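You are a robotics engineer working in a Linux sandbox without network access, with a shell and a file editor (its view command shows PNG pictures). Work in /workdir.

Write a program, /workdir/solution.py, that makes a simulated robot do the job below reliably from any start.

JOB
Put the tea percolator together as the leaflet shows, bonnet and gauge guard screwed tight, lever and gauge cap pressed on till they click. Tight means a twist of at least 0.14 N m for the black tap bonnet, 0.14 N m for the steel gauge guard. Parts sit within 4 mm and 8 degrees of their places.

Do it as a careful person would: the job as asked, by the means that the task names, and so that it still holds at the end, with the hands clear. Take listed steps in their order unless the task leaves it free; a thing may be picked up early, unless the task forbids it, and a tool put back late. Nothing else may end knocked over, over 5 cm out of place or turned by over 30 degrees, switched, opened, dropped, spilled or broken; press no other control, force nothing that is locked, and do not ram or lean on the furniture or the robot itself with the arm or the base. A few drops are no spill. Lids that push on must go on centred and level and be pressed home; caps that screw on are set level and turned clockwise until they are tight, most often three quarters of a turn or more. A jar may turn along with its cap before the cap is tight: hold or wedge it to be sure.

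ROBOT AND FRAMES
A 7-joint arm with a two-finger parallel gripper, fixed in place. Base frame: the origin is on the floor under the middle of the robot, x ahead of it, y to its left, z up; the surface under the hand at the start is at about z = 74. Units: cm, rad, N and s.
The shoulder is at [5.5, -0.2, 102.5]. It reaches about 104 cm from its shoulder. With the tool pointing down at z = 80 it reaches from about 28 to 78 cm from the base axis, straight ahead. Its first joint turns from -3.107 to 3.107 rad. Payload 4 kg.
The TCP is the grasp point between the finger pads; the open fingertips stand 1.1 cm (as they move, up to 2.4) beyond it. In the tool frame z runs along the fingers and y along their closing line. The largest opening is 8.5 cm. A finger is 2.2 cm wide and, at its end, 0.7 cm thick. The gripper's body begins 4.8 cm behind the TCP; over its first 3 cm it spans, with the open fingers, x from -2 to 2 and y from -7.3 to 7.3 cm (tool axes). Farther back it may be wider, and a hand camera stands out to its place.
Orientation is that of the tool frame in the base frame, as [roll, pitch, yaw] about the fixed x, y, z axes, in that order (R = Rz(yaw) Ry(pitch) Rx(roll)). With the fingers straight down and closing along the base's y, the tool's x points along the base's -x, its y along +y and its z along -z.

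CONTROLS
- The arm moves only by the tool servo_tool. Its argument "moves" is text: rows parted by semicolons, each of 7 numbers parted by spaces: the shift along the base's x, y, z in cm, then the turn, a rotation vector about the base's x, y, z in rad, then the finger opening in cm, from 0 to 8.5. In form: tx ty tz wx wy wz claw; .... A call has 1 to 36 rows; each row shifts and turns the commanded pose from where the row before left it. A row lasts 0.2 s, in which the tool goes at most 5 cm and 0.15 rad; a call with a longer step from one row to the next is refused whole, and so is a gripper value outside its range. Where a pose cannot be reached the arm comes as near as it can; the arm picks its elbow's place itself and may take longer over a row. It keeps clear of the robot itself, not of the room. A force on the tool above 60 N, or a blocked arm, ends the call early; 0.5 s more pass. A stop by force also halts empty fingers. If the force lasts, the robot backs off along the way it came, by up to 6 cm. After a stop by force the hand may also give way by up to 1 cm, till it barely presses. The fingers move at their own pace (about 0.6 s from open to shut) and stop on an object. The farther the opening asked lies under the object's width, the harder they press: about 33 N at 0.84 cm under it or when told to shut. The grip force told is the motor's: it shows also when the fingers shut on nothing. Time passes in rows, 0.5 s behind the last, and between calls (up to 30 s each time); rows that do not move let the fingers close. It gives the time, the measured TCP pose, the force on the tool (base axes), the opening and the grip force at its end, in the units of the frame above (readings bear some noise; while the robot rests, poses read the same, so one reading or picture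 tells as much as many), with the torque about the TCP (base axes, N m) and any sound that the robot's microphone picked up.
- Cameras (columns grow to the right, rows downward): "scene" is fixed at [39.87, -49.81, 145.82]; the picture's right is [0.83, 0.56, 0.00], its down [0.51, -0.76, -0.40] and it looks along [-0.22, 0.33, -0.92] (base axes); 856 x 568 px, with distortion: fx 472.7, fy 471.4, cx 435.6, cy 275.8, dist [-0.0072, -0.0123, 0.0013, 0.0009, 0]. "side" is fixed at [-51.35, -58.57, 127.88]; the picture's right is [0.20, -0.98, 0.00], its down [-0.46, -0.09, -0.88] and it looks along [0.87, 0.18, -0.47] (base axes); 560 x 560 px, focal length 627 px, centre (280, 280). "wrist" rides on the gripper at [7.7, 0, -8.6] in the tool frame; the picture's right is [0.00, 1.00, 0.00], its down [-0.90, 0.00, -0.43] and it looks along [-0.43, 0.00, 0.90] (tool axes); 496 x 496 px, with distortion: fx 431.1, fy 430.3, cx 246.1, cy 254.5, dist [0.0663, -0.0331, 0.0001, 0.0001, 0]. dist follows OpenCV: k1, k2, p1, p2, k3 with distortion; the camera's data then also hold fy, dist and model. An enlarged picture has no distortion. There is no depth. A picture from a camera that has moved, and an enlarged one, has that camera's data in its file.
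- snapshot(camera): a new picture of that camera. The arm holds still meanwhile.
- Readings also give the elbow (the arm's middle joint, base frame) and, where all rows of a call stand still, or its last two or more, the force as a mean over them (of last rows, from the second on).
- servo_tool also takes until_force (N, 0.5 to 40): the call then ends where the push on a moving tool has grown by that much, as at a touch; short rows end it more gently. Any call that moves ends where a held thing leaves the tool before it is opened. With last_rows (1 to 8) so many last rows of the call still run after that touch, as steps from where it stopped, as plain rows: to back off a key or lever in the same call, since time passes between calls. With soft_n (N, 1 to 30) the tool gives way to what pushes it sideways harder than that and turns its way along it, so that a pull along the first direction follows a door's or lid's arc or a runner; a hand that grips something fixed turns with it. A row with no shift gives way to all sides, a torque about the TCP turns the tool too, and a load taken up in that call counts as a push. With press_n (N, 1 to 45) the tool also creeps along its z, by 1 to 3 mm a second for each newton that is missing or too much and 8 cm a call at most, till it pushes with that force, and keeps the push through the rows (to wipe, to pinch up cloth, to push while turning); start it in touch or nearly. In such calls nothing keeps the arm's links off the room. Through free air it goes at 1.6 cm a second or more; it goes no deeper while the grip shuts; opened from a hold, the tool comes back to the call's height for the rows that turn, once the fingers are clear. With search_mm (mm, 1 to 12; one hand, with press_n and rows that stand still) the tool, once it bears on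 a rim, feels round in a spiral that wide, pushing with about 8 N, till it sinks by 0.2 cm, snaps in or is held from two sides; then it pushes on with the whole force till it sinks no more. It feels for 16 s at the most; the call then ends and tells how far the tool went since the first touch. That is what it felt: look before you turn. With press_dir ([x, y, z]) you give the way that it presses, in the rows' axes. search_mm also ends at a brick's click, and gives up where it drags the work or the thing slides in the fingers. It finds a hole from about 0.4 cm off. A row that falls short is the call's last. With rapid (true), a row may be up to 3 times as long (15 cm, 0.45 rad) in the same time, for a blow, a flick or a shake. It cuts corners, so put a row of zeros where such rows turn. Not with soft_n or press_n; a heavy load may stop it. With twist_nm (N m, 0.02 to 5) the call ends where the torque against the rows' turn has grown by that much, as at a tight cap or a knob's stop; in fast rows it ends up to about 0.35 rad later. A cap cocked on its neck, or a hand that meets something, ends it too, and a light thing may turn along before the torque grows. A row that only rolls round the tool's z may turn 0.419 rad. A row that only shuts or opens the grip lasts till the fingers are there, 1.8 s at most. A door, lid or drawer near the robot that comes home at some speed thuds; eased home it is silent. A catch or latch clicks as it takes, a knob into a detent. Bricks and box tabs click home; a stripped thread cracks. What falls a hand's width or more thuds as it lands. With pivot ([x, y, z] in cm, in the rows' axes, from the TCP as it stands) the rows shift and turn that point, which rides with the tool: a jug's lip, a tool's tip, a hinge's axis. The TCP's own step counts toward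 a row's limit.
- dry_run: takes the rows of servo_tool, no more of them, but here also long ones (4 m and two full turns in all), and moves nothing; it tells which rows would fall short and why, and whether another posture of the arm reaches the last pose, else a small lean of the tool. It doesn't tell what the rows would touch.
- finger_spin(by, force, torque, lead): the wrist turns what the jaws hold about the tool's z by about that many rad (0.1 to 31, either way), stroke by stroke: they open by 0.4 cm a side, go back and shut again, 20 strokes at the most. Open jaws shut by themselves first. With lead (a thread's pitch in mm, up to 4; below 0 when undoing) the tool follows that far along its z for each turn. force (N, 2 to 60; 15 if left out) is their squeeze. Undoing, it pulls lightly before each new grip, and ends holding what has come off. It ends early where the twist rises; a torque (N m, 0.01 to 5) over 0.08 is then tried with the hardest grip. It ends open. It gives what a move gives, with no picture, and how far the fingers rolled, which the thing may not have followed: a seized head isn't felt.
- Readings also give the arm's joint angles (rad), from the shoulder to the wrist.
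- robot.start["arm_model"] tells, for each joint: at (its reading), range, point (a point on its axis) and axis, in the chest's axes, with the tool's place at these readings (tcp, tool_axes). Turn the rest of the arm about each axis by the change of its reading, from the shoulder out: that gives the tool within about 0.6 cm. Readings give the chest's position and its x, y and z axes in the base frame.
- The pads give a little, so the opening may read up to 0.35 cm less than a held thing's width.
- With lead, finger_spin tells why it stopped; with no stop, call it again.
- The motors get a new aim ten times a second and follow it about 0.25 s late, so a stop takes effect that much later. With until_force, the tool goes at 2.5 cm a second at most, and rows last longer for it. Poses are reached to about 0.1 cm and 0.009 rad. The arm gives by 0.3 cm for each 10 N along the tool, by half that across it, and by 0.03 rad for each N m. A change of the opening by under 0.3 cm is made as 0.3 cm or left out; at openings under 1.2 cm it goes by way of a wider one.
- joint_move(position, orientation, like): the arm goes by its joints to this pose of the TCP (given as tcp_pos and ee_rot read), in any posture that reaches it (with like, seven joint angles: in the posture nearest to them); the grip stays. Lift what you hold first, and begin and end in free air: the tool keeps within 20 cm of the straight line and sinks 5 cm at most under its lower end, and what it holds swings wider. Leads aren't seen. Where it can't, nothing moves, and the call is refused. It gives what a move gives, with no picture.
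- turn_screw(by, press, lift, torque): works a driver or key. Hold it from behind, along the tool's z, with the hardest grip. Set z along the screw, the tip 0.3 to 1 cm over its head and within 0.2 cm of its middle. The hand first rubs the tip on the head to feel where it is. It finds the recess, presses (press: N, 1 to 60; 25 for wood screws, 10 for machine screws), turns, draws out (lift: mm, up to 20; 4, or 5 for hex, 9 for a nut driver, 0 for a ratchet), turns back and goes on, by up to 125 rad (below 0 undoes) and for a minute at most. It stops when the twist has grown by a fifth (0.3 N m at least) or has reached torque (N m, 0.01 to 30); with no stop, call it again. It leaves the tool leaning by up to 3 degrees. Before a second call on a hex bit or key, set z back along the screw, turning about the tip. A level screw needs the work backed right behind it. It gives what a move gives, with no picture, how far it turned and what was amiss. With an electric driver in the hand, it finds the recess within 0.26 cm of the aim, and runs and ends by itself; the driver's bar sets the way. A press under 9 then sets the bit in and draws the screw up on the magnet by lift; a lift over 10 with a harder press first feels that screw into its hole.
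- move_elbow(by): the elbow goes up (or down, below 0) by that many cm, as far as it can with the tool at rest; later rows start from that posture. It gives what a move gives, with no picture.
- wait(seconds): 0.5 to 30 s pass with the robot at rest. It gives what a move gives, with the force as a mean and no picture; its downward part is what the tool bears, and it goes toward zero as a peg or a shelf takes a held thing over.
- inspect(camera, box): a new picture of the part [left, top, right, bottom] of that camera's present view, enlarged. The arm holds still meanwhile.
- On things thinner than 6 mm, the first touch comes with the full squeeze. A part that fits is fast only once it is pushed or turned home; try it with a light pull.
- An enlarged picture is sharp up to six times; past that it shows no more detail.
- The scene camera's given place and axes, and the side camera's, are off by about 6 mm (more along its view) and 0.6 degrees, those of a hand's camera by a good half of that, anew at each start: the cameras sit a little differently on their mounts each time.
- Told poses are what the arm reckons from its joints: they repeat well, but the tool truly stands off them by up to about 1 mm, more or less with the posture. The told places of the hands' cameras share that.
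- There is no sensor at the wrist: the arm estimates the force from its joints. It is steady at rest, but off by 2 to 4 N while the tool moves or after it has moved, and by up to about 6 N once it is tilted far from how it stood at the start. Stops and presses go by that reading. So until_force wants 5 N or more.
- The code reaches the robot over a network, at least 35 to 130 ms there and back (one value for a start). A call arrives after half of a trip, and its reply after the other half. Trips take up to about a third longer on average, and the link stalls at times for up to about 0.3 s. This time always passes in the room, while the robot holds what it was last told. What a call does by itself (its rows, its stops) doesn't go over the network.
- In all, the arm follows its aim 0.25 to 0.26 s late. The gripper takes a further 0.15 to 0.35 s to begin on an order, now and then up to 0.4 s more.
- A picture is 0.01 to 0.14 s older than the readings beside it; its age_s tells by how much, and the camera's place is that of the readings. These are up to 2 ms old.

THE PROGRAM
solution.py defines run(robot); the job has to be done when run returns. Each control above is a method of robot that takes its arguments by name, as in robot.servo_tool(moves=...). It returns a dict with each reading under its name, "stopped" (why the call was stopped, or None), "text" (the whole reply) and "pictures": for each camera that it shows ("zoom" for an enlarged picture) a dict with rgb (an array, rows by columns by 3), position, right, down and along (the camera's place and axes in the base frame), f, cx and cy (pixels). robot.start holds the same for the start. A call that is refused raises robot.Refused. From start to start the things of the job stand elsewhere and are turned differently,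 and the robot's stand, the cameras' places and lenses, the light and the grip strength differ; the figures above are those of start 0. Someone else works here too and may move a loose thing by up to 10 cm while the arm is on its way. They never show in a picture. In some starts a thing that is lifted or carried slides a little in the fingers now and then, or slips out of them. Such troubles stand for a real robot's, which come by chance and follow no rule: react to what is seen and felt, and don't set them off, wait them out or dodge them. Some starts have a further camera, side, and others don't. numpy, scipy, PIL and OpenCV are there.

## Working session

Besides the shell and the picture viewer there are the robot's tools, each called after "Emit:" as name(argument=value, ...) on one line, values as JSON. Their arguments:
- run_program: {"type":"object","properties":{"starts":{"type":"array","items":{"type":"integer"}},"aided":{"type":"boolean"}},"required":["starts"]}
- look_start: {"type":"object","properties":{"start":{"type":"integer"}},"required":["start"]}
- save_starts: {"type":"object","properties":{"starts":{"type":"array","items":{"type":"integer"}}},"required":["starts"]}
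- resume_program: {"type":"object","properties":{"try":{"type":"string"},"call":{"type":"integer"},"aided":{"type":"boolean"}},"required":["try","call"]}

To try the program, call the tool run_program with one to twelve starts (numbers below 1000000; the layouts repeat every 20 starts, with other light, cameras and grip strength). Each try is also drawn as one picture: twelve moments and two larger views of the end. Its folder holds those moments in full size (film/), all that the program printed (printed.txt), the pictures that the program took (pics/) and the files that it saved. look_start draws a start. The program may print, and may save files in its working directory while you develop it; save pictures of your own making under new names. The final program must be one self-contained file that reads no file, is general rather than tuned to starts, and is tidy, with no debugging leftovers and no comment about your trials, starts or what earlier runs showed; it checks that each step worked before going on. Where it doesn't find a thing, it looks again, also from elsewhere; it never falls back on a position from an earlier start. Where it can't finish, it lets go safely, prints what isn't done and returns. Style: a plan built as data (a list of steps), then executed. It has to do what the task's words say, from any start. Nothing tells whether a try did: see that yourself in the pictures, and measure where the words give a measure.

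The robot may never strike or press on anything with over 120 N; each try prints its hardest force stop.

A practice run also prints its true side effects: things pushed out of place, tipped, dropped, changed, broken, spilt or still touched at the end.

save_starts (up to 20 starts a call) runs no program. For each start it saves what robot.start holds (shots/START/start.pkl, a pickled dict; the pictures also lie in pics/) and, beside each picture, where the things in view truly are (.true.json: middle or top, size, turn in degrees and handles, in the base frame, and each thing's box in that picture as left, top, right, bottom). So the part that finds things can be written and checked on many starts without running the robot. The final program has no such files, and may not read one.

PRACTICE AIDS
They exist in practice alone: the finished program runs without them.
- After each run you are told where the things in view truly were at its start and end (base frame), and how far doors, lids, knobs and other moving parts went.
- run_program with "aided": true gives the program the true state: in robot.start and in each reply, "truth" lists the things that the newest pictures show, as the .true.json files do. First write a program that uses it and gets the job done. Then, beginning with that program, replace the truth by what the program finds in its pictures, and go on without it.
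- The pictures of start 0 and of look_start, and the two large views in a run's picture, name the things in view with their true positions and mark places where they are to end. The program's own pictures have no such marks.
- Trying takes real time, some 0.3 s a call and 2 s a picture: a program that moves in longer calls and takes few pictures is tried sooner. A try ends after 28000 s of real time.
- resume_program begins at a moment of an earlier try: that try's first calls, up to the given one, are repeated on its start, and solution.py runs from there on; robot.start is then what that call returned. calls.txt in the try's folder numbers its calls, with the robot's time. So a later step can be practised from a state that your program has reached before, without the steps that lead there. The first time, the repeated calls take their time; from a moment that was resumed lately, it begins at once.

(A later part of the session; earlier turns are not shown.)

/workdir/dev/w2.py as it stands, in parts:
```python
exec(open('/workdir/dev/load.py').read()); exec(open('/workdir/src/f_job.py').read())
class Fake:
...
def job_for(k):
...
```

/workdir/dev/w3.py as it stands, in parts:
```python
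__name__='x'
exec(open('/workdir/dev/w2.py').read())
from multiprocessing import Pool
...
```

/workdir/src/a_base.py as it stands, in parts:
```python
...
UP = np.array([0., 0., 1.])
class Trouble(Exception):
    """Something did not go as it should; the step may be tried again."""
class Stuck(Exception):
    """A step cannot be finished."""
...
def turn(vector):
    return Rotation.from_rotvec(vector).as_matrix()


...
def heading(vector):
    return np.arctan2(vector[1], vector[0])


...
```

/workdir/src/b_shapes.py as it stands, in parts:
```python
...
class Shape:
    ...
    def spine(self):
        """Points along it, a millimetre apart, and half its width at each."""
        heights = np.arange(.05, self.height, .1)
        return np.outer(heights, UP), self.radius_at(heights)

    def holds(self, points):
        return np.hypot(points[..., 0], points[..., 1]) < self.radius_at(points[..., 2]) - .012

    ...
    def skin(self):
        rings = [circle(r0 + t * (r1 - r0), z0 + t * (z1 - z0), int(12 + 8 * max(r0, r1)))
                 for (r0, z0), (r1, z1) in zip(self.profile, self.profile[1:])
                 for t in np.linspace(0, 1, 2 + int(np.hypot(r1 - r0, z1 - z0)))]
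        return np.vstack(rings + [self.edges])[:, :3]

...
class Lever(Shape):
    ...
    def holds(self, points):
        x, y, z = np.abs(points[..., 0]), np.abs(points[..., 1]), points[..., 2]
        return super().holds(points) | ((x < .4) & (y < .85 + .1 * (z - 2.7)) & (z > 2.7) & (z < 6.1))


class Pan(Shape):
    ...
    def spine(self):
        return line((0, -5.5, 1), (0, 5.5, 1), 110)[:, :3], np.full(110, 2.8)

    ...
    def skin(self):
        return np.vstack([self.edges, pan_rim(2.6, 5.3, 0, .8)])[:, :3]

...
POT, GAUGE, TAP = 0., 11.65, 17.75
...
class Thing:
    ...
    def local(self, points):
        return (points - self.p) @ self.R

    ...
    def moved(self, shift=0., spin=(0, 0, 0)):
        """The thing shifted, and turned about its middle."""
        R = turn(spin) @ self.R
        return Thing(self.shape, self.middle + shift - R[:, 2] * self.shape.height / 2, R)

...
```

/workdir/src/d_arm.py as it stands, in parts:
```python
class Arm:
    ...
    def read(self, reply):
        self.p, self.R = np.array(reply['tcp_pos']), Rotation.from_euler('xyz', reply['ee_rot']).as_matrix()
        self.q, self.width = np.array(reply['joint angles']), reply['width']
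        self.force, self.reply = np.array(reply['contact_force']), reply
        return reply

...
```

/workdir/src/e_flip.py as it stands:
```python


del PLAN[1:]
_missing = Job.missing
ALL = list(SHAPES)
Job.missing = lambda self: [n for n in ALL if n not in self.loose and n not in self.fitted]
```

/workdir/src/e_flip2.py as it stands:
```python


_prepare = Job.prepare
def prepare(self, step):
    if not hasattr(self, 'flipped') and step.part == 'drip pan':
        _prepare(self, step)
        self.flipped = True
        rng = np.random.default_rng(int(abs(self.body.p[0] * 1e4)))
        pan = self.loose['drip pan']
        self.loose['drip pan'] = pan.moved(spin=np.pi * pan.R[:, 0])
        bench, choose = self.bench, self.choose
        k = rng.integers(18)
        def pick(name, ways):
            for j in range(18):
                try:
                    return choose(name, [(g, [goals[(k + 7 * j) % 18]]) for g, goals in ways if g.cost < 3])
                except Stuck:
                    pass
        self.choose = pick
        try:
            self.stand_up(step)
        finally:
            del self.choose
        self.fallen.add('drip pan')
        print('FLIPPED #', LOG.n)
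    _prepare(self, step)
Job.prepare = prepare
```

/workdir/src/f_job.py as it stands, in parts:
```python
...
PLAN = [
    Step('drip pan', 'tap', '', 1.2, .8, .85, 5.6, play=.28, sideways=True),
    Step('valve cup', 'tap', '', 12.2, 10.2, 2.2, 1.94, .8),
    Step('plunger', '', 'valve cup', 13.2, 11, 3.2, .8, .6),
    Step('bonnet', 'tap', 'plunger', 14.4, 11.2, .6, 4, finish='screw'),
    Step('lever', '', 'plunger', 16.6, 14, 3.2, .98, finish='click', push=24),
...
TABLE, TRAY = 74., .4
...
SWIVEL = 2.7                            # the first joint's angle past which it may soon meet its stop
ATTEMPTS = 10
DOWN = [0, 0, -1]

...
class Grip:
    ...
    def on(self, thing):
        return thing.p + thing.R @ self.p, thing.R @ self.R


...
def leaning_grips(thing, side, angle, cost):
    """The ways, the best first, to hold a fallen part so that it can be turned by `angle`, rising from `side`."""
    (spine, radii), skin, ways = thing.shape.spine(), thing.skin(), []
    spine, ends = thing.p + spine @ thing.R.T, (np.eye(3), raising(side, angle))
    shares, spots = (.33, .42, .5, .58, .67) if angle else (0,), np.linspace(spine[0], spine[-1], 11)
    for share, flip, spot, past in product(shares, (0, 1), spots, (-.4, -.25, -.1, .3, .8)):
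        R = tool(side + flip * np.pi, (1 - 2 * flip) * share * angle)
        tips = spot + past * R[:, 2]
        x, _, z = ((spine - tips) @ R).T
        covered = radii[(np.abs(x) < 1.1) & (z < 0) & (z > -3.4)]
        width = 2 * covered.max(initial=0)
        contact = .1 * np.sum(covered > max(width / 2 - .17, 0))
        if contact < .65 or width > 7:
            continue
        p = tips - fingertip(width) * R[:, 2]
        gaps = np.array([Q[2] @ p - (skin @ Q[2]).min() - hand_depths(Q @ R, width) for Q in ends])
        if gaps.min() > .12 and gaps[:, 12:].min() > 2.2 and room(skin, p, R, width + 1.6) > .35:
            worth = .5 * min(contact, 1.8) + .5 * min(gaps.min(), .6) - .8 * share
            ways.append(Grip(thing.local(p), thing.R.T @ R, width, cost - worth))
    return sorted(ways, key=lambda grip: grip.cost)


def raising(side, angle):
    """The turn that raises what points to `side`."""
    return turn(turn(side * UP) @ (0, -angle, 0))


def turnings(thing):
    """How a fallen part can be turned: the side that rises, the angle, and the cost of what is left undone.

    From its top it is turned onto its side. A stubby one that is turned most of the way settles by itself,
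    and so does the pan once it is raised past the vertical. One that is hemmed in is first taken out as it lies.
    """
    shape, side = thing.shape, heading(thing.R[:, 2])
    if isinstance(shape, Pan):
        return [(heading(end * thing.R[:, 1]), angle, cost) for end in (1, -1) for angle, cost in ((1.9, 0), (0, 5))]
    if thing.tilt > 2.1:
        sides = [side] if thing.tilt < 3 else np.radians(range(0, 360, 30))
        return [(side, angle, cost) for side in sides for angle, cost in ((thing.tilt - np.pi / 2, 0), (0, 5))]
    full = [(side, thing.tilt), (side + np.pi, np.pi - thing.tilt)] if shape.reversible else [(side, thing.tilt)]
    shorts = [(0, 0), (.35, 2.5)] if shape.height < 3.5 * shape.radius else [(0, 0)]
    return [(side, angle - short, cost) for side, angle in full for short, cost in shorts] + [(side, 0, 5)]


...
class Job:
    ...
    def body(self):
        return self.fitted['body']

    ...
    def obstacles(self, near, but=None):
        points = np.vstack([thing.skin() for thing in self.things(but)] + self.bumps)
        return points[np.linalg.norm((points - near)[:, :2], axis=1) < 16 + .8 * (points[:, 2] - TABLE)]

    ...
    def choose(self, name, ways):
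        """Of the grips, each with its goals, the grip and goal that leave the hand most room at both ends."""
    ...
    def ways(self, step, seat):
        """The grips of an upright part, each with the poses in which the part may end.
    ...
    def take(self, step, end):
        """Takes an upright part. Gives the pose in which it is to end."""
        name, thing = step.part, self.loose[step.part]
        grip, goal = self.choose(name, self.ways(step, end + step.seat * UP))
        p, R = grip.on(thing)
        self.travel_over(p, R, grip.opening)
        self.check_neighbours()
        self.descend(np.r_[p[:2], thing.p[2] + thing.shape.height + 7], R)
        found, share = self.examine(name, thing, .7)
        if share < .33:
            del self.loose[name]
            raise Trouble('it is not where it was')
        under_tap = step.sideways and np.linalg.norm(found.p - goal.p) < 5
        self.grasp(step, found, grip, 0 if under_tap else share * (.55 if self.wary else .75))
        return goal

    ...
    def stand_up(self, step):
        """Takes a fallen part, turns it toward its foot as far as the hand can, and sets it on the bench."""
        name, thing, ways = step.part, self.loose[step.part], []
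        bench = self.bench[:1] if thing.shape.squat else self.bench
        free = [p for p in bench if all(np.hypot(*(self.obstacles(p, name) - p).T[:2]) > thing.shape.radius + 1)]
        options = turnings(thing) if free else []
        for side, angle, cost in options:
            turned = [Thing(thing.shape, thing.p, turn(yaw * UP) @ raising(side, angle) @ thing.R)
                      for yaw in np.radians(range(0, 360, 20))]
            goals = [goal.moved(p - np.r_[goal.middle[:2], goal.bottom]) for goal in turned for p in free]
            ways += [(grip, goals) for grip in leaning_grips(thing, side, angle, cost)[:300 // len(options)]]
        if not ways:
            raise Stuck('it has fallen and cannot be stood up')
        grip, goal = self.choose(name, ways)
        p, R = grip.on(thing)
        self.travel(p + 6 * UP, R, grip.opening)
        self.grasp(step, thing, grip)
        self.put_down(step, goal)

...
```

```bash
cd /workdir; sed -i "s/^exec(open('\/workdir\/dev\/w2.py').read())/exec(open('\/workdir\/dev\/w2.py').read()); __name__='__main__'/" dev/w3.py; time OMP_NUM_THREADS=1 OPENBLAS_NUM_THREADS=1 timeout 560 python3 dev/w3.py
```

```text
0 [] pan costs [0.0, 0.0, 0.0, 0.0, 0.0, 0.0, 0.0, 0.0] lever [[np.float64(0.0), np.float64(0.0), np.float64(0.0), np.float64(0.0), np.float64(0.0), np.float64(0.0), np.float64(0.0), np.float64(0.0)]]
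1 [] pan costs [0.0, 0.0, 0.0, 0.0, 0.0, 0.0, 0.0, 0.0] lever [[np.float64(0.0), np.float64(0.0), np.float64(0.0), np.float64(0.0), np.float64(0.0), np.float64(0.0), np.float64(0.0), np.float64(0.0)]]
2 [('drip pan', 8, [[0.8, 28.0]]), ('lever', 8, [[-6.5, 37.1]])] pan costs [0.0, 0.0, 0.0, 0.0, 0.0, 0.0, 0.0] lever [[np.float64(0.5), np.float64(0.5), np.float64(0.0), np.float64(0.2), np.float64(0.4), np.float64(0.2), np.float64(0.4)]]
3 [('drip pan', 8, [[-1.9, 19.6]])] pan costs [0.0, 0.0, 0.0, 0.0, 0.0, 0.0, 0.0] lever [[np.float64(0.2), np.float64(0.4), np.float64(0.0), np.float64(0.4), np.float64(0.2), np.float64(0.0), np.float64(0.2), np.float64(0.2)]]
real	9m20.014s
user	0m0.386s
sys	0m0.069s
```

```bash
cd /workdir; cat > dev/w4.py <<'E'
__name__='x'
exec(open('/workdir/dev/w2.py').read()); __name__='__main__'
from multiprocessing import Pool
def trial(k):
    rng=np.random.default_rng(k); job=job_for(k); step=PLAN[0]; name=step.part
    end=job.body.p+job.body.R@(TAP,0,0); end[2]=TABLE
    home=job.loose[name]; out=[]
    for t in range(2000):
        if len(out)>=25: break
        a=rng.uniform(0,7); d=rng.uniform(3,10)*(len(out)>0)
        thing=job.loose[name]=home.moved(d*np.array([np.cos(a),np.sin(a),0]),UP*rng.normal(0,.08)*(d>0))
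        loc=job.body.local(thing.skin()); gap=cdist(thing.skin()[:,:2],job.obstacles(thing.p,name)[:,:2]).min(initial=9)
        if d and (np.abs(np.abs(loc[:,1])-28).max()>14 or gap<.5 or any(thing.shape.holds(thing.local(o.p+UP)) for nm,o in job.loose.items() if nm!=name)): continue
        try: c=job.choose(name,job.ways(step,end+step.seat*UP))[0].cost
        except Stuck: c=-1
        out.append((float(c),round(gap,1),np.round(job.body.local(thing.p)[:2],1).tolist()))
    return k,out
with Pool(2) as P:
    for k,out in P.imap(trial,range(20)):
        print(k,out[0][0],out[0][2],'reversed',sum(c>3 for c,_,_ in out),'fail',[(float(g),p) for c,g,p in out if c<0], flush=True)
E
time OMP_NUM_THREADS=1 OPENBLAS_NUM_THREADS=1 timeout 560 python3 dev/w4.py
```

```text
0 0.0 [2.3, 22.7] reversed 0 fail [(0.9, [-2.3, 22.3])]
1 0.0 [2.2, 22.5] reversed 2 fail [(1.4, [-2.1, 20.0]), (1.4, [-1.5, 21.0])]
2 0.0 [4.8, 22.3] reversed 0 fail []
3 0.0 [2.2, 22.4] reversed 0 fail [(1.6, [-1.9, 19.6]), (1.0, [-1.6, 20.6])]
4 0.0 [3.0, 22.8] reversed 0 fail [(1.4, [-1.2, 22.4]), (1.2, [-1.4, 21.8])]
5 0.0 [1.8, 22.3] reversed 0 fail []
6 0.0 [2.2, 22.5] reversed 1 fail [(1.1, [-2.1, 20.1]), (1.3, [-1.2, 22.6]), (1.2, [-1.7, 19.7]), (0.6, [-2.1, 21.2])]
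7 0.0 [3.7, 22.3] reversed 0 fail []
8 0.0 [2.2, 21.8] reversed 0 fail []
9 0.0 [2.0, 22.8] reversed 0 fail []
10 0.0 [2.0, 22.6] reversed 0 fail []
11 0.0 [2.2, 22.5] reversed 0 fail [(1.6, [-1.4, 20.3])]
12 0.0 [2.4, 22.7] reversed 0 fail [(1.3, [-1.5, 20.9])]
13 0.0 [5.5, 22.9] reversed 0 fail [(1.0, [1.6, 21.0])]
14 0.0 [5.8, 22.8] reversed 0 fail []
15 0.0 [2.1, 23.1] reversed 0 fail [(0.7, [-3.1, 20.3]), (1.5, [-2.3, 21.3])]
16 0.0 [3.4, 22.0] reversed 0 fail [(0.8, [-0.6, 21.5])]
17 0.0 [2.2, 22.5] reversed 3 fail [(1.4, [-1.7, 19.9])]
18 0.0 [2.1, 22.1] reversed 5 fail [(1.3, [-1.7, 21.5])]
19 0.0 [4.0, 22.7] reversed 0 fail [(1.0, [-0.7, 20.6]), (1.3, [-0.1, 21.6]), (0.9, [0.2, 22.1])]
real	5m25.148s
user	10m11.388s
sys	0m0.216s
```

```bash
cd /workdir; python3 - <<'E'
p='src/f_job.py'; s=open(p).read()
s=s.replace('''        return [(heading(end * thing.R[:, 1]), angle, cost) for end in (1, -1) for angle, cost in ((1.9, 0), (0, 5))]
''','''        angles = [(0, 5), (1.9, 0)] if thing.tilt > 2.1 else [(0, 5)]
        return [(heading(end * thing.R[:, 1]), angle, cost) for end in (1, -1) for angle, cost in angles]
''')
s=s.replace('''        grip, goal = self.choose(name, self.ways(step, end + step.seat * UP))
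''','''        try:
            grip, goal = self.choose(name, self.ways(step, end + step.seat * UP))
        except Stuck:
            self.stand_up(step)
            raise Trouble('it was hemmed in and has been set aside') from None
''')
s=s.replace('''"""Takes a fallen part, turns it toward its foot as far as the hand can, and sets it on the bench."""''','''"""Sets a fallen or hemmed-in part on the bench, turned toward its foot as far as the hand can."""''')
s=s.replace('''raise Stuck('it has fallen and cannot be stood up')''','''raise Stuck('it cannot be picked up as it lies')''')
open(p,'w').write(s)
E
cat > dev/w5.py <<'E'
__name__='x'
exec(open('/workdir/dev/w2.py').read()); __name__='__main__'
from multiprocessing import Pool
class Done(Exception): pass
def trial(k):
    rng=np.random.default_rng(k); job=job_for(k); step=PLAN[0]; name=step.part
    home=job.loose[name]; out=[]
    ch=job.choose
    def choose(*a):
        raise Done(*ch(*a))
    job.choose=choose
    for t in range(4000):
        if len(out)>=6: break
        flip=len(out)>=2
        a=rng.uniform(0,7); d=rng.uniform(0,10)
        thing=home.moved(d*np.array([np.cos(a),np.sin(a),0]),UP*(rng.uniform(0,7) if flip else rng.normal(0,.08)))
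        if flip: thing=thing.moved(spin=np.pi*thing.R[:,0])
        job.loose[name]=thing
        loc=job.body.local(thing.skin()); gap=cdist(thing.skin()[:,:2],job.obstacles(thing.p,name)[:,:2]).min(initial=9)
        if (np.abs(np.abs(loc[:,1])-28).max()>14 or gap<.5 or any(thing.shape.holds(thing.local(o.p+UP)) for nm,o in job.loose.items() if nm!=name)): continue
        if not flip and (gap>1.5 or job.body.local(thing.p)[0]>job.body.local(home.p)[0]-2): continue
        t0=time.time()
        try: job.stand_up(step)
        except Stuck: r='FAIL'
        except Done as e:
            g,goal=e.args; r='%.1f %d/%d'%(g.cost,*[np.degrees(np.arccos(-g.on(x)[1][2,2])) for x in (thing,goal)])
        out.append(r+' (%ds)'%(time.time()-t0))
    return k,out
with Pool(2) as P:
    for k,out in P.imap(trial,range(20)): print(k,out,flush=True)
E
time OMP_NUM_THREADS=1 OPENBLAS_NUM_THREADS=1 timeout 560 python3 dev/w5.py
```

```text
0 ['3.8 0/0 (1s)', '3.8 0/0 (1s)', '3.8 0/0 (6s)', '3.8 0/0 (6s)', '-0.6 35/72 (6s)', '-0.6 35/72 (5s)']/workdir/dev/w5.py:26: RuntimeWarning: invalid value encountered in arccos
  g,goal=e.args; r='%.1f %d/%d'%(g.cost,*[np.degrees(np.arccos(-g.on(x)[1][2,2])) for x in (thing,goal)])
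multiprocessing.pool.RemoteTraceback: 
"""
Traceback (most recent call last):
  File "/workdir/dev/w5.py", line 23, in trial
    try: job.stand_up(step)
         ~~~~~~~~~~~~^^^^^^
  File "<string>", line 594, in stand_up
  File "/workdir/dev/w5.py", line 10, in choose
    raise Done(*ch(*a))
Done: (Grip(p=array([0.   , 0.   , 2.648]), R=array([[-0., -1.,  0.],
       [-1.,  0.,  0.],
       [ 0.,  0., -1.]]), width=np.float64(5.6), cost=3.8), Thing(shape=Pan(profile=[(0, 0), (0, 2)], rings=(), edges=array([[ 2.785,  4.78 ,  2.   , -0.112,  0.994,  0.   ],
       [ 2.745,  4.954,  2.   , -0.33 ,  0.944,  0.   ],
       [ 2.667,  5.116,  2.   , -0.532,  0.847,  0.   ],
       [ 2.556,  5.256,  2.   , -0.707,  0.707,  0.   ],
       [ 2.416,  5.367,  2.   , -0.847,  0.532,  0.   ],
       [ 2.254,  5.445,  2.   , -0.944,  0.33 ,  0.   ],
       [ 2.08 ,  5.485,  2.   , -0.994,  0.112,  0.   ],
       [ 2.79 ,  0.335,  2.   ,  0.   ,  1.   ,  0.   ],
       [ 2.79 ,  1.005,  2.   ,  0.   ,  1.   ,  0.   ],
       [ 2.79 ,  1.675,  2.   ,  0.   ,  1.   ,  0.   ],
       [ 2.79 ,  2.345,  2.   ,  0.   ,  1.   ,  0.   ],
       [ 2.79 ,  3.015,  2.   ,  0.   ,  1.   ,  0.   ],
       [ 2.79 ,  3.685,  2.   ,  0.   ,  1.   ,  0.   ],
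       [ 2.79 ,  4.355,  2.   ,  0.   ,  1.   ,  0.   ],
       [ 0.166,  5.49 ,  2.   ,  1.   ,  0.   ,  0.   ],
       [ 0.497,  5.49 ,  2.   ,  1.   ,  0.   ,  0.   ],
       [ 0.829,  5.49 ,  2.   ,  1.   ,  0.   ,  0.   ],
       [ 1.161,  5.49 ,  2.   ,  1.   ,  0.   ,  0.   ],
       [ 1.492,  5.49 ,  2.   ,  1.   ,  0.   ,  0.   ],
       [ 1.824,  5.49 ,  2.   ,  1.   ,  0.   ,  0.   ],
       [ 2.785, -4.78 ,  2.   , -0.112, -0.994,  0.   ],
       [ 2.745, -4.954,  2.   , -0.33 , -0.944,  0.   ],
       [ 2.667, -5.116,  2.   , -0.532, -0.847,  0.   ],
       [ 2.556, -5.256,  2.   , -0.707, -0.707,  0.   ],
       [ 2.416, -5.367,  2.   , -0.847, -0.532,  0.   ],
       [ 2.254, -5.445,  2.   , -0.944, -0.33 ,  0.   ],
       [ 2.08 , -5.485,  2.   , -0.994, -0.112,  0.   ],
       [ 2.79 , -0.335,  2.   ,  0.   , -1.   ,  0.   ],
       [ 2.79 , -1.005,  2.   ,  0.   , -1.   ,  0.   ],
       [ 2.79 , -1.675,  2.   ,  0.   , -1.   ,  0.   ],
       [ 2.79 , -2.345,  2.   ,  0.   , -1.   ,  0.   ],
       [ 2.79 , -3.015,  2.   ,  0.   , -1.   ,  0.   ],
       [ 2.79 , -3.685,  2.   ,  0.   , -1.   ,  0.   ],
       [ 2.79 , -4.355,  2.   ,  0.   , -1.   ,  0.   ],
       [ 0.166, -5.49 ,  2.   ,  1.   , -0.   ,  0.   ],
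       [ 0.497, -5.49 ,  2.   ,  1.   , -0.   ,  0.   ],
       [ 0.829, -5.49 ,  2.   ,  1.   , -0.   ,  0.   ],
       [ 1.161, -5.49 ,  2.   ,  1.   , -0.   ,  0.   ],
       [ 1.492, -5.49 ,  2.   ,  1.   , -0.   ,  0.   ],
       [ 1.824, -5.49 ,  2.   ,  1.   , -0.   ,  0.   ],
       [-2.785,  4.78 ,  2.   ,  0.112,  0.994,  0.   ],
       [-2.745,  4.954,  2.   ,  0.33 ,  0.944,  0.   ],
       [-2.667,  5.116,  2.   ,  0.532,  0.847,  0.   ],
       [-2.556,  5.256,  2.   ,  0.707,  0.707,  0.   ],
       [-2.416,  5.367,  2.   ,  0.847,  0.532,  0.   ],
       [-2.254,  5.445,  2.   ,  0.944,  0.33 ,  0.   ],
       [-2.08 ,  5.485,  2.   ,  0.994,  0.112,  0.   ],
       [-2.79 ,  0.335,  2.   , -0.   ,  1.   ,  0.   ],
       [-2.79 ,  1.005,  2.   , -0.   ,  1.   ,  0.   ],
       [-2.79 ,  1.675,  2.   , -0.   ,  1.   ,  0.   ],
       [-2.79 ,  2.345,  2.   , -0.   ,  1.   ,  0.   ],
       [-2.79 ,  3.015,  2.   , -0.   ,  1.   ,  0.   ],
       [-2.79 ,  3.685,  2.   , -0.   ,  1.   ,  0.   ],
       [-2.79 ,  4.355,  2.   , -0.   ,  1.   ,  0.   ],
       [-0.166,  5.49 ,  2.   , -1.   ,  0.   ,  0.   ],
       [-0.497,  5.49 ,  2.   , -1.   ,  0.   ,  0.   ],
       [-0.829,  5.49 ,  2.   , -1.   ,  0.   ,  0.   ],
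       [-1.161,  5.49 ,  2.   , -1.   ,  0.   ,  0.   ],
       [-1.492,  5.49 ,  2.   , -1.   ,  0.   ,  0.   ],
       [-1.824,  5.49 ,  2.   , -1.   ,  0.   ,  0.   ],
       [-2.785, -4.78 ,  2.   ,  0.112, -0.994,  0.   ],
       [-2.745, -4.954,  2.   ,  0.33 , -0.944,  0.   ],
       [-2.667, -5.116,  2.   ,  0.532, -0.847,  0.   ],
       [-2.556, -5.256,  2.   ,  0.707, -0.707,  0.   ],
       [-2.416, -5.367,  2.   ,  0.847, -0.532,  0.   ],
       [-2.254, -5.445,  2.   ,  0.944, -0.33 ,  0.   ],
       [-2.08 , -5.485,  2.   ,  0.994, -0.112,  0.   ],
       [-2.79 , -0.335,  2.   , -0.   , -1.   ,  0.   ],
       [-2.79 , -1.005,  2.   , -0.   , -1.   ,  0.   ],
       [-2.79 , -1.675,  2.   , -0.   , -1.   ,  0.   ],
       [-2.79 , -2.345,  2.   , -0.   , -1.   ,  0.   ],
       [-2.79 , -3.015,  2.   , -0.   , -1.   ,  0.   ],
       [-2.79 , -3.685,  2.   , -0.   , -1.   ,  0.   ],
       [-2.79 , -4.355,  2.   , -0.   , -1.   ,  0.   ],
       [-0.166, -5.49 ,  2.   , -1.   , -0.   ,  0.   ],
       [-0.497, -5.49 ,  2.   , -1.   , -0.   ,  0.   ],
       [-0.829, -5.49 ,  2.   , -1.   , -0.   ,  0.   ],
       [-1.161, -5.49 ,  2.   , -1.   , -0.   ,  0.   ],
       [-1.492, -5.49 ,  2.   , -1.   , -0.   ,  0.   ],
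       [-1.824, -5.49 ,  2.   , -1.   , -0.   ,  0.   ],
       [ 2.517,  4.732,  2.   , -0.112,  0.994,  0.   ],
       [ 2.489,  4.852,  2.   , -0.33 ,  0.944,  0.   ],
       [ 2.436,  4.963,  2.   , -0.532,  0.847,  0.   ],
       [ 2.359,  5.059,  2.   , -0.707,  0.707,  0.   ],
       [ 2.263,  5.136,  2.   , -0.847,  0.532,  0.   ],
       [ 2.152,  5.189,  2.   , -0.944,  0.33 ,  0.   ],
       [ 2.032,  5.217,  2.   , -0.994,  0.112,  0.   ],
       [ 2.52 ,  0.334,  2.   ,  0.   ,  1.   ,  0.   ],
       [ 2.52 ,  1.001,  2.   ,  0.   ,  1.   ,  0.   ],
       [ 2.52 ,  1.668,  2.   ,  0.   ,  1.   ,  0.   ],
       [ 2.52 ,  2.335,  2.   ,  0.   ,  1.   ,  0.   ],
       [ 2.52 ,  3.002,  2.   ,  0.   ,  1.   ,  0.   ],
       [ 2.52 ,  3.669,  2.   ,  0.   ,  1.   ,  0.   ],
       [ 2.52 ,  4.336,  2.   ,  0.   ,  1.   ,  0.   ],
       [ 0.164,  5.22 ,  2.   ,  1.   ,  0.   ,  0.   ],
       [ 0.492,  5.22 ,  2.   ,  1.   ,  0.   ,  0.   ],
       [ 0.821,  5.22 ,  2.   ,  1.   ,  0.   ,  0.   ],
       [ 1.149,  5.22 ,  2.   ,  1.   ,  0.   ,  0.   ],
       [ 1.478,  5.22 ,  2.   ,  1.   ,  0.   ,  0.   ],
       [ 1.806,  5.22 ,  2.   ,  1.   ,  0.   ,  0.   ],
       [ 2.517, -4.732,  2.   , -0.112, -0.994,  0.   ],
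       [ 2.489, -4.852,  2.   , -0.33 , -0.944,  0.   ],
       [ 2.436, -4.963,  2.   , -0.532, -0.847,  0.   ],
       [ 2.359, -5.059,  2.   , -0.707, -0.707,  0.   ],
       [ 2.263, -5.136,  2.   , -0.847, -0.532,  0.   ],
       [ 2.152, -5.189,  2.   , -0.944, -0.33 ,  0.   ],
       [ 2.032, -5.217,  2.   , -0.994, -0.112,  0.   ],
       [ 2.52 , -0.334,  2.   ,  0.   , -1.   ,  0.   ],
       [ 2.52 , -1.001,  2.   ,  0.   , -1.   ,  0.   ],
       [ 2.52 , -1.668,  2.   ,  0.   , -1.   ,  0.   ],
       [ 2.52 , -2.335,  2.   ,  0.   , -1.   ,  0.   ],
       [ 2.52 , -3.002,  2.   ,  0.   , -1.   ,  0.   ],
       [ 2.52 , -3.669,  2.   ,  0.   , -1.   ,  0.   ],
       [ 2.52 , -4.336,  2.   ,  0.   , -1.   ,  0.   ],
       [ 0.164, -5.22 ,  2.   ,  1.   , -0.   ,  0.   ],
       [ 0.492, -5.22 ,  2.   ,  1.   , -0.   ,  0.   ],
       [ 0.821, -5.22 ,  2.   ,  1.   , -0.   ,  0.   ],
       [ 1.149, -5.22 ,  2.   ,  1.   , -0.   ,  0.   ],
       [ 1.478, -5.22 ,  2.   ,  1.   , -0.   ,  0.   ],
       [ 1.806, -5.22 ,  2.   ,  1.   , -0.   ,  0.   ],
       [-2.517,  4.732,  2.   ,  0.112,  0.994,  0.   ],
       [-2.489,  4.852,  2.   ,  0.33 ,  0.944,  0.   ],
       [-2.436,  4.963,  2.   ,  0.532,  0.847,  0.   ],
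       [-2.359,  5.059,  2.   ,  0.707,  0.707,  0.   ],
       [-2.263,  5.136,  2.   ,  0.847,  0.532,  0.   ],
       [-2.152,  5.189,  2.   ,  0.944,  0.33 ,  0.   ],
       [-2.032,  5.217,  2.   ,  0.994,  0.112,  0.   ],
       [-2.52 ,  0.334,  2.   , -0.   ,  1.   ,  0.   ],
       [-2.52 ,  1.001,  2.   , -0.   ,  1.   ,  0.   ],
       [-2.52 ,  1.668,  2.   , -0.   ,  1.   ,  0.   ],
       [-2.52 ,  2.335,  2.   , -0.   ,  1.   ,  0.   ],
       [-2.52 ,  3.002,  2.   , -0.   ,  1.   ,  0.   ],
       [-2.52 ,  3.669,  2.   , -0.   ,  1.   ,  0.   ],
       [-2.52 ,  4.336,  2.   , -0.   ,  1.   ,  0.   ],
       [-0.164,  5.22 ,  2.   , -1.   ,  0.   ,  0.   ],
       [-0.492,  5.22 ,  2.   , -1.   ,  0.   ,  0.   ],
       [-0.821,  5.22 ,  2.   , -1.   ,  0.   ,  0.   ],
       [-1.149,  5.22 ,  2.   , -1.   ,  0.   ,  0.   ],
       [-1.478,  5.22 ,  2.   , -1.   ,  0.   ,  0.   ],
       [-1.806,  5.22 ,  2.   , -1.   ,  0.   ,  0.   ],
       [-2.517, -4.732,  2.   ,  0.112, -0.994,  0.   ],
       [-2.489, -4.852,  2.   ,  0.33 , -0.944,  0.   ],
       [-2.436, -4.963,  2.   ,  0.532, -0.847,  0.   ],
       [-2.359, -5.059,  2.   ,  0.707, -0.707,  0.   ],
       [-2.263, -5.136,  2.   ,  0.847, -0.532,  0.   ],
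       [-2.152, -5.189,  2.   ,  0.944, -0.33 ,  0.   ],
       [-2.032, -5.217,  2.   ,  0.994, -0.112,  0.   ],
       [-2.52 , -0.334,  2.   , -0.   , -1.   ,  0.   ],
       [-2.52 , -1.001,  2.   , -0.   , -1.   ,  0.   ],
       [-2.52 , -1.668,  2.   , -0.   , -1.   ,  0.   ],
       [-2.52 , -2.335,  2.   , -0.   , -1.   ,  0.   ],
       [-2.52 , -3.002,  2.   , -0.   , -1.   ,  0.   ],
       [-2.52 , -3.669,  2.   , -0.   , -1.   ,  0.   ],
       [-2.52 , -4.336,  2.   , -0.   , -1.   ,  0.   ],
       [-0.164, -5.22 ,  2.   , -1.   , -0.   ,  0.   ],
       [-0.492, -5.22 ,  2.   , -1.   , -0.   ,  0.   ],
       [-0.821, -5.22 ,  2.   , -1.   , -0.   ,  0.   ],
       [-1.149, -5.22 ,  2.   , -1.   , -0.   ,  0.   ],
       [-1.478, -5.22 ,  2.   , -1.   , -0.   ,  0.   ],
       [-1.806, -5.22 ,  2.   , -1.   , -0.   ,  0.   ]]), tint=(0.31, 0.36), round=False, reversible=False), p=array([ 44. , -13.5,  74.4]), R=array([[ 0.29 , -0.957,  0.   ],
       [ 0.957,  0.29 ,  0.   ],
       [ 0.   ,  0.   ,  1.   ]])))

During handling of the above exception, another exception occurred:

Traceback (most recent call last):
  File "/workdir/dev/w5.py", line 26, in trial
    g,goal=e.args; r='%.1f %d/%d'%(g.cost,*[np.degrees(np.arccos(-g.on(x)[1][2,2])) for x in (thing,goal)])
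                     ~~~~~~~~~~~~^~~~~~~~~~~~~~~~~~~~~~~~~~~~~~~~~~~~~~~~~~~~~~~~~~~~~~~~~~~~~~~~~~~~~~~~~~
ValueError: cannot convert float NaN to integer
"""

The above exception was the direct cause of the following exception:

Traceback (most recent call last):
  File "/workdir/dev/w5.py", line 30, in <module>
    for k,out in P.imap(trial,range(20)): print(k,out,flush=True)
                 ~~~~~~^^^^^^^^^^^^^^^^^
ValueError: cannot convert float NaN to integer

real	0m28.890s
user	0m55.607s
sys	0m0.165s
```

```bash
cd /workdir; python3 - <<'E'
p='src/f_job.py'; s=open(p).read()
s=s.replace('''    shares, spots = (.33, .42, .5, .58, .67) if angle else (0,), np.linspace(spine[0], spine[-1], 11)
    for share, flip, spot, past in product(shares, (0, 1), spots, (-.4, -.25, -.1, .3, .8)):
''','''    shares = [share for share in (.33, .42, .5, .58, .67) if max(share, 1 - share) * angle < LEAN] if angle else [0]
    spots = np.linspace(spine[0], spine[-1], 11)
    for share, flip, spot, past in product(shares, (0, 1), spots, (-.4, -.25, -.1, .3, .8)):
''')
s=s.replace('''ATTEMPTS = 10
''','''LEAN = 1.2                              # how far the hand may lean to turn a fallen part
ATTEMPTS = 10
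''')
open(p,'w').write(s)
E
cat > dev/w6.py <<'E'
__name__='x'
exec(open('/workdir/dev/w2.py').read()); __name__='__main__'
from multiprocessing import Pool
class Done(Exception): pass
def trial(k):
    job=job_for(k); step=PLAN[0]; name=step.part
    home=job.loose[name]; out=[]
    ch=job.choose
    def choose(*a):
        raise Done(*ch(*a))
    job.choose=choose
    for yaw in range(0,180,20):
        thing=home.moved(0,UP*np.radians(yaw)); thing=job.loose[name]=thing.moved(spin=np.pi*thing.R[:,0])
        try: job.stand_up(step)
        except Stuck: r='FAIL'
        except Done as e:
            g,goal=e.args; r='%d/%d'%tuple(np.degrees(np.arccos(min(1,-g.on(x)[1][2,2]))) for x in (thing,goal))
        out.append(r)
    return k,out
with Pool(2) as P:
    for k,out in P.imap(trial,(0,1,2,3,4,5,7,8,13,14)): print(k,*out,flush=True)
E
time OMP_NUM_THREADS=1 OPENBLAS_NUM_THREADS=1 timeout 560 python3 dev/w6.py 2>&1 | cut -c1-200 | head -30
```

```text
0 0/0 0/0 54/54 45/63 54/54 0/0 0/0 0/0 0/0
1 0/0 54/54 54/54 45/63 45/63 45/63 0/0 0/0 0/0
2 0/0 0/0 45/63 45/63 54/54 0/0 0/0 0/0 0/0
3 0/0 0/0 54/54 54/54 54/54 0/0 0/0 0/0 0/0
4 0/0 0/0 45/63 54/54 54/54 0/0 0/0 0/0 0/0
5 0/0 54/54 0/0 0/0 45/63 0/0 0/0 0/0 0/0
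7 0/0 0/0 45/63 45/63 54/54 0/0 0/0 0/0 0/0
8 0/0 0/0 54/54 45/63 54/54 0/0 0/0 0/0 0/0
13 0/0 0/0 45/63 45/63 54/54 0/0 0/0 0/0 0/0
14 0/0 54/54 0/0 0/0 45/63 45/63 0/0 0/0 0/0
real	4m3.015s
user	6m46.661s
sys	1m5.144s
```

```bash
cd /workdir; python3 - <<'E'
p='src/f_job.py'; s=open(p).read()
s=s.replace('''            turned = [Thing(thing.shape, thing.p, turn(yaw * UP) @ raising(side, angle) @ thing.R)
                      for yaw in np.radians(range(0, 360, 20))]
''','''            yaws = np.radians(range(0, 360, 20) if angle else range(40, 320, 20))
            turned = [Thing(thing.shape, thing.p, turn(yaw * UP) @ raising(side, angle) @ thing.R) for yaw in yaws]
''')
s=s.replace("One that is hemmed in is first taken out as it lies.\n","One that is hemmed in is first moved as it lies.\n")
open(p,'w').write(s)
p='src/e_flip2.py'; s=open(p).read()
s=s.replace("        self.choose = pick\n","        self.choose = pick; globals()['LEAN'] = 1.3\n").replace("            del self.choose\n","            del self.choose; globals()['LEAN'] = 1.2\n")
open(p,'w').write(s)
E
./build.sh f_job.py e_flip.py e_flip2.py; awk 'length>120 && !/#DEV/' src/f_job.py src/d_arm.py src/b_shapes.py src/c_vision.py src/c2_search.py
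```

```text
(no output)
```

Emit:
run_program(starts=[240,241,243,245,247,234], aided=true)

```text
start 240: the program ran to its end; ended at 299 s after 146 calls; force stops 0; side effects: none; picture: runs/056_start240/film.png
truly, at the start (base frame, cm): tea percolator middle [30.8, -31.8, 85.2], turned -135.0 degrees; white valve cup middle [28.6, -55.0, 75.9], turned -134.0 degrees; brass plunger middle [9.9, -38.5, 77.2], turned -134.0 degrees; orange gauge seal middle [14.4, -69.5, 75.2], turned -134.0 degrees; clear gauge tube middle [5.7, -42.8, 78.7], turned -134.0 degrees; steel riser stem middle [-1.7, -51.0, 80.8], turned -134.0 degrees; steel tea basket middle [66.9, -15.4, 76.4], turned -135.0 degrees; steel basket cover middle [57.0, -25.3, 75.7], turned -135.0 degrees; percolator lid middle [49.6, -8.0, 76.8], turned -135.0 degrees; grey drip pan middle [17.9, -51.0, 75.4], turned -134.0 degrees; black tap bonnet middle [23.1, -60.1, 75.8], turned -134.0 degrees; red tap lever middle [18.7, -64.9, 77.5], turned -134.0 degrees; steel gauge guard middle [7.0, -53.0, 78.9], turned -134.0 degrees; blue gauge cap middle [2.4, -57.9, 75.9], turned -134.0 degrees
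truly, at the end (base frame, cm): tea percolator middle [30.8, -31.8, 85.2], turned -135.0 degrees; white valve cup middle [28.6, -55.0, 75.9], turned -134.0 degrees; brass plunger middle [9.9, -38.5, 77.2], turned -134.0 degrees; orange gauge seal middle [14.4, -69.5, 75.2], turned -134.0 degrees; clear gauge tube middle [5.7, -42.8, 78.7], turned -134.0 degrees; steel riser stem middle [-1.7, -51.0, 80.8], turned -134.0 degrees; steel tea basket middle [66.9, -15.4, 76.4], turned -135.0 degrees; steel basket cover middle [57.0, -25.3, 75.7], turned -135.0 degrees; percolator lid middle [49.6, -8.0, 76.8], turned -135.0 degrees; grey drip pan middle [23.2, -23.9, 75.8], turned -136.0 degrees; black tap bonnet middle [23.1, -60.1, 75.8], turned -134.0 degrees; red tap lever middle [18.7, -64.9, 77.5], turned -134.0 degrees; steel gauge guard middle [6.8, -53.1, 78.9], turned -134.0 degrees; blue gauge cap middle [2.4, -57.9, 75.9], turned -134.0 degrees; teal parts tray middle [12.7, -53.6, 75.1], turned -134.0 degrees
FLIPPED # 54
a look is left out: the arm cannot get there
real 219 calls 145 q3 2.08 jumps 2

start 241: the program ran to its end; ended at 310 s after 142 calls; force stops 0; side effects: none; picture: runs/056_start241/film.png
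truly, at the start (base frame, cm): tea percolator middle [39.5, 9.0, 85.2], turned -90.0 degrees; white valve cup middle [54.5, -9.0, 75.9], turned -90.0 degrees; brass plunger middle [29.5, -10.0, 77.2], turned -90.0 degrees; orange gauge seal middle [54.2, -29.3, 75.2], turned -90.0 degrees; clear gauge tube middle [29.5, -16.0, 78.7], turned -90.0 degrees; steel riser stem middle [29.8, -27.0, 80.8], turned -90.0 degrees; steel tea basket middle [52.5, 44.0, 76.4], turned -90.0 degrees; steel basket cover middle [52.5, 30.0, 75.7], turned -90.0 degrees; percolator lid middle [35.0, 37.0, 76.8], turned -90.0 degrees; grey drip pan middle [44.0, -13.5, 75.4], turned -90.0 degrees; black tap bonnet middle [54.0, -16.5, 75.8], turned -90.0 degrees; red tap lever middle [54.2, -23.0, 77.5], turned -90.0 degrees; steel gauge guard middle [37.5, -22.5, 78.9], turned -90.0 degrees; blue gauge cap middle [37.5, -29.2, 75.9], turned -90.0 degrees; teal parts tray middle [42.0, 37.0, 74.7], turned -90.0 degrees
truly, at the end (base frame, cm): tea percolator middle [39.5, 9.0, 85.2], turned -90.0 degrees; white valve cup middle [54.5, -9.0, 75.9], turned -90.0 degrees; brass plunger middle [29.5, -10.0, 77.2], turned -90.0 degrees; orange gauge seal middle [54.2, -29.3, 75.2], turned -90.0 degrees; clear gauge tube middle [29.5, -16.0, 78.7], turned -90.0 degrees; steel riser stem middle [29.8, -27.0, 80.8], turned -90.0 degrees; steel tea basket middle [52.5, 44.0, 76.4], turned -90.0 degrees; steel basket cover middle [52.5, 30.0, 75.7], turned -90.0 degrees; percolator lid middle [35.0, 37.0, 76.8], turned -90.0 degrees; grey drip pan middle [28.5, 8.9, 75.8], turned -90.0 degrees; black tap bonnet middle [54.0, -16.5, 75.8], turned -90.0 degrees; red tap lever middle [54.2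, -23.0, 77.5], turned -90.0 degrees; steel gauge guard middle [37.5, -22.5, 78.9], turned -90.0 degrees; blue gauge cap middle [37.5, -29.2, 75.9], turned -90.0 degrees; teal parts tray middle [42.0, -19.0, 75.1], turned -90.0 degrees; teal parts tray middle [42.0, 37.0, 74.7], turned -90.0 degrees
FLIPPED # 52
real 226 calls 142 q3 1.55 jumps 1

start 243: the program ran to its end; ended at 290 s after 147 calls; force stops 0; side effects: none; picture: runs/056_start243/film.png
truly, at the start (base frame, cm): tea percolator middle [30.7, -39.2, 85.2], turned -135.0 degrees; white valve cup middle [28.7, -62.6, 75.9], turned -135.0 degrees; brass plunger middle [10.3, -45.6, 77.2], turned -135.0 degrees; orange gauge seal middle [14.1, -76.7, 75.2], turned -135.0 degrees; clear gauge tube middle [6.0, -49.8, 78.7], turned -135.0 degrees; steel riser stem middle [-1.5, -57.8, 80.8], turned -135.0 degrees; steel tea basket middle [67.5, -23.5, 76.4], turned -124.0 degrees; steel basket cover middle [54.0, -36.2, 75.7], turned 25.0 degrees; percolator lid middle [47.4, -16.2, 76.8], turned -135.0 degrees; grey drip pan middle [18.1, -58.3, 75.4], turned -135.0 degrees; black tap bonnet middle [23.0, -67.5, 75.8], turned -135.0 degrees; red tap lever middle [18.6, -72.3, 77.5], turned -135.0 degrees; steel gauge guard middle [7.1, -60.1, 78.9], turned -135.0 degrees; blue gauge cap middle [2.4, -64.8, 75.9], turned -135.0 degrees; teal parts tray middle [52.3, -21.2, 74.7], turned -135.0 degrees
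truly, at the end (base frame, cm): tea percolator middle [30.7, -39.2, 85.2], turned -135.0 degrees; white valve cup middle [28.7, -62.6, 75.9], turned -135.0 degrees; brass plunger middle [10.3, -45.6, 77.2], turned -135.0 degrees; orange gauge seal middle [14.1, -76.7, 75.2], turned -135.0 degrees; clear gauge tube middle [6.0, -49.9, 78.7], turned -135.0 degrees; steel riser stem middle [-1.5, -57.8, 80.8], turned -135.0 degrees; steel tea basket middle [67.5, -23.5, 76.4], turned -124.0 degrees; steel basket cover middle [54.0, -36.2, 75.7], turned 25.0 degrees; percolator lid middle [47.4, -16.2, 76.8], turned -135.0 degrees; grey drip pan middle [22.9, -31.5, 75.8], turned -135.0 degrees; black tap bonnet middle [23.0, -67.5, 75.8], turned -135.0 degrees; red tap lever middle [18.6, -72.3, 77.5], turned -135.0 degrees; steel gauge guard middle [6.9, -60.2, 78.9], turned -135.0 degrees; blue gauge cap middle [2.4, -64.8, 75.9], turned -135.0 degrees; teal parts tray middle [12.8, -60.8, 75.1], turned -135.0 degrees; teal parts tray middle [52.3, -21.2, 74.7], turned -135.0 degrees
FLIPPED # 54
real 205 calls 147 q3 0.98 jumps 2

start 245: the program crashed; ended at 41 s after 37 calls; force stops 0; side effects: none; picture: runs/056_start245/film.png
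truly, at the start (base frame, cm): tea percolator middle [39.5, -1.0, 85.2], turned -90.0 degrees; white valve cup middle [54.9, -18.9, 75.9], turned -90.0 degrees; brass plunger middle [29.9, -19.8, 77.2], turned -90.0 degrees; orange gauge seal middle [54.5, -39.2, 75.2], turned -90.0 degrees; clear gauge tube middle [29.9, -25.8, 78.7], turned -90.0 degrees; steel riser stem middle [30.2, -36.8, 80.8], turned -90.0 degrees; steel tea basket middle [53.0, 33.9, 76.4], turned -90.0 degrees; steel basket cover middle [53.8, 21.4, 75.7], turned -143.0 degrees; percolator lid middle [35.5, 26.9, 76.8], turned -90.0 degrees; grey drip pan middle [44.4, -23.3, 75.4], turned -90.0 degrees; black tap bonnet middle [54.4, -26.4, 75.8], turned -90.0 degrees; red tap lever middle [54.6, -32.9, 77.5], turned -90.0 degrees; steel gauge guard middle [37.9, -32.3, 78.9], turned -90.0 degrees; blue gauge cap middle [37.8, -39.0, 75.9], turned -90.0 degrees; teal parts tray middle [42.4, -28.8, 75.1], turned -90.0 degrees
truly, at the end (base frame, cm): tea percolator middle [39.5, -1.0, 85.2], turned -90.0 degrees; white valve cup middle [54.9, -18.9, 75.9], turned -90.0 degrees; brass plunger middle [29.9, -19.8, 77.2], turned -90.0 degrees; orange gauge seal middle [54.5, -39.2, 75.2], turned -90.0 degrees; clear gauge tube middle [29.9, -25.8, 78.7], turned -90.0 degrees; steel riser stem middle [30.2, -36.8, 80.8], turned -90.0 degrees; steel tea basket middle [53.0, 33.9, 76.4], turned -90.0 degrees; steel basket cover middle [53.8, 21.4, 75.7], turned -143.0 degrees; percolator lid middle [35.5, 26.9, 76.8], turned -90.0 degrees; grey drip pan middle [44.4, -23.3, 75.4], turned -90.0 degrees; black tap bonnet middle [54.4, -26.4, 75.8], turned -90.0 degrees; red tap lever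 middle [54.6, -32.9, 77.5], turned -90.0 degrees; steel gauge guard middle [37.9, -32.3, 78.9], turned -90.0 degrees; blue gauge cap middle [37.8, -39.0, 75.9], turned -90.0 degrees; teal parts tray middle [42.4, -28.8, 75.1], turned -90.0 degrees
Traceback (most recent call last):
  File "solution.py", line 1861, in run
    job.run()  #DEV
    ~~~~~~~^^
  File "solution.py", line 1850, in run
    self.do(step)
    ~~~~~~~^^^^^^
  File "solution.py", line 1833, in do
    return self.perform(step)
           ~~~~~~~~~~~~^^^^^^
  File "solution.py", line 1778, in perform
    self.prepare(step)
    ~~~~~~~~~~~~^^^^^^
  File "solution.py", line 1890, in prepare
    self.stand_up(step)
    ~~~~~~~~~~~~~^^^^^^
  File "solution.py", line 1587, in stand_up
    grip, goal = self.choose(name, ways)
    ^^^^^^^^^^
TypeError: cannot unpack non-iterable NoneType object

start 247: the program ran to its end; ended at 292 s after 145 calls; force stops 0; side effects: none; picture: runs/056_start247/film.png
truly, at the start (base frame, cm): tea percolator middle [29.0, -37.6, 85.2], turned -138.0 degrees; white valve cup middle [25.1, -59.0, 75.9], turned -135.0 degrees; brass plunger middle [6.7, -42.1, 77.2], turned -135.0 degrees; orange gauge seal middle [10.6, -73.2, 75.2], turned -135.0 degrees; clear gauge tube middle [2.5, -46.3, 78.7], turned -135.0 degrees; steel riser stem middle [-5.1, -54.3, 80.8], turned -135.0 degrees; steel tea basket middle [62.2, -19.1, 76.4], turned -134.0 degrees; steel basket cover middle [52.4, -29.1, 75.7], turned -134.0 degrees; percolator lid middle [44.8, -11.9, 76.8], turned -134.0 degrees; grey drip pan middle [14.5, -54.8, 75.4], turned -135.0 degrees; black tap bonnet middle [19.5, -64.0, 75.8], turned -135.0 degrees; red tap lever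 middle [15.0, -68.7, 77.5], turned -135.0 degrees; steel gauge guard middle [3.6, -56.6, 78.9], turned -135.0 degrees; blue gauge cap middle [-1.2, -61.3, 75.9], turned -135.0 degrees; teal parts tray middle [9.2, -57.3, 75.1], turned -135.0 degrees
truly, at the end (base frame, cm): tea percolator middle [29.0, -37.6, 85.2], turned -138.0 degrees; white valve cup middle [25.1, -59.0, 75.9], turned -135.0 degrees; brass plunger middle [6.7, -42.1, 77.2], turned -135.0 degrees; orange gauge seal middle [10.6, -73.2, 75.2], turned -135.0 degrees; clear gauge tube middle [2.5, -46.3, 78.7], turned -135.0 degrees; steel riser stem middle [-5.1, -54.3, 80.8], turned -135.0 degrees; steel tea basket middle [62.2, -19.1, 76.4], turned -134.0 degrees; steel basket cover middle [52.4, -29.1, 75.7], turned -134.0 degrees; percolator lid middle [44.8, -11.9, 76.8], turned -134.0 degrees; grey drip pan middle [21.7, -29.5, 75.8], turned -139.0 degrees; black tap bonnet middle [19.5, -64.0, 75.8], turned -135.0 degrees; red tap lever middle [15.0, -68.7, 77.5], turned -135.0 degrees; steel gauge guard middle [3.0, -56.6, 78.9], turned -130.0 degrees; blue gauge cap middle [-1.2, -61.3, 75.9], turned -135.0 degrees; teal parts tray middle [9.2, -57.3, 75.1], turned -135.0 degrees; teal parts tray middle [49.8, -16.8, 74.7], turned -134.0 degrees
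FLIPPED # 52
real 214 calls 145 q3 1.08 jumps 1

start 234: the program crashed; ended at 41 s after 37 calls; force stops 0; side effects: none; picture: runs/056_start234/film.png
truly, at the start (base frame, cm): tea percolator middle [42.7, -0.7, 85.2], turned -89.0 degrees; white valve cup middle [54.5, -19.0, 75.9], turned -90.0 degrees; brass plunger middle [29.5, -20.0, 77.2], turned -90.0 degrees; orange gauge seal middle [54.2, -39.3, 75.2], turned -90.0 degrees; clear gauge tube middle [29.5, -26.0, 78.7], turned -90.0 degrees; steel riser stem middle [29.8, -37.0, 80.8], turned -90.0 degrees; steel tea basket middle [52.5, 34.4, 76.4], turned -88.0 degrees; steel basket cover middle [54.3, 19.7, 75.7], turned -149.0 degrees; percolator lid middle [35.2, 26.8, 76.8], turned -88.0 degrees; grey drip pan middle [44.0, -23.5, 75.4], turned -90.0 degrees; black tap bonnet middle [54.0, -26.5, 75.8], turned -90.0 degrees; red tap lever middle [54.2, -33.0, 77.5], turned -90.0 degrees; steel gauge guard middle [37.5, -32.5, 78.9], turned -90.0 degrees; blue gauge cap middle [37.5, -39.2, 75.9], turned -90.0 degrees; teal parts tray middle [42.2, 27.1, 74.7], turned -88.0 degrees
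truly, at the end (base frame, cm): tea percolator middle [42.7, -0.7, 85.2], turned -89.0 degrees; white valve cup middle [54.5, -19.0, 75.9], turned -90.0 degrees; brass plunger middle [29.5, -20.0, 77.2], turned -90.0 degrees; orange gauge seal middle [54.2, -39.3, 75.2], turned -90.0 degrees; clear gauge tube middle [29.5, -26.0, 78.7], turned -90.0 degrees; steel riser stem middle [29.8, -37.0, 80.8], turned -90.0 degrees; steel tea basket middle [52.5, 34.4, 76.4], turned -88.0 degrees; steel basket cover middle [54.3, 19.7, 75.7], turned -149.0 degrees; percolator lid middle [35.2, 26.8, 76.8], turned -88.0 degrees; grey drip pan middle [44.0, -23.5, 75.4], turned -90.0 degrees; black tap bonnet middle [54.0, -26.5, 75.8], turned -90.0 degrees; red tap lever middle [54.2, -33.0, 77.5], turned -90.0 degrees; steel gauge guard middle [37.5, -32.5, 78.9], turned -90.0 degrees; blue gauge cap middle [37.5, -39.2, 75.9], turned -90.0 degrees; teal parts tray middle [42.0, -29.0, 75.1], turned -90.0 degrees
Traceback (most recent call last):
  File "solution.py", line 1861, in run
    job.run()  #DEV
    ~~~~~~~^^
  File "solution.py", line 1850, in run
    self.do(step)
    ~~~~~~~^^^^^^
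  File "solution.py", line 1833, in do
    return self.perform(step)
           ~~~~~~~~~~~~^^^^^^
  File "solution.py", line 1778, in perform
    self.prepare(step)
    ~~~~~~~~~~~~^^^^^^
  File "solution.py", line 1890, in prepare
    self.stand_up(step)
    ~~~~~~~~~~~~~^^^^^^
  File "solution.py", line 1587, in stand_up
    grip, goal = self.choose(name, ways)
    ^^^^^^^^^^
TypeError: cannot unpack non-iterable NoneType object
```

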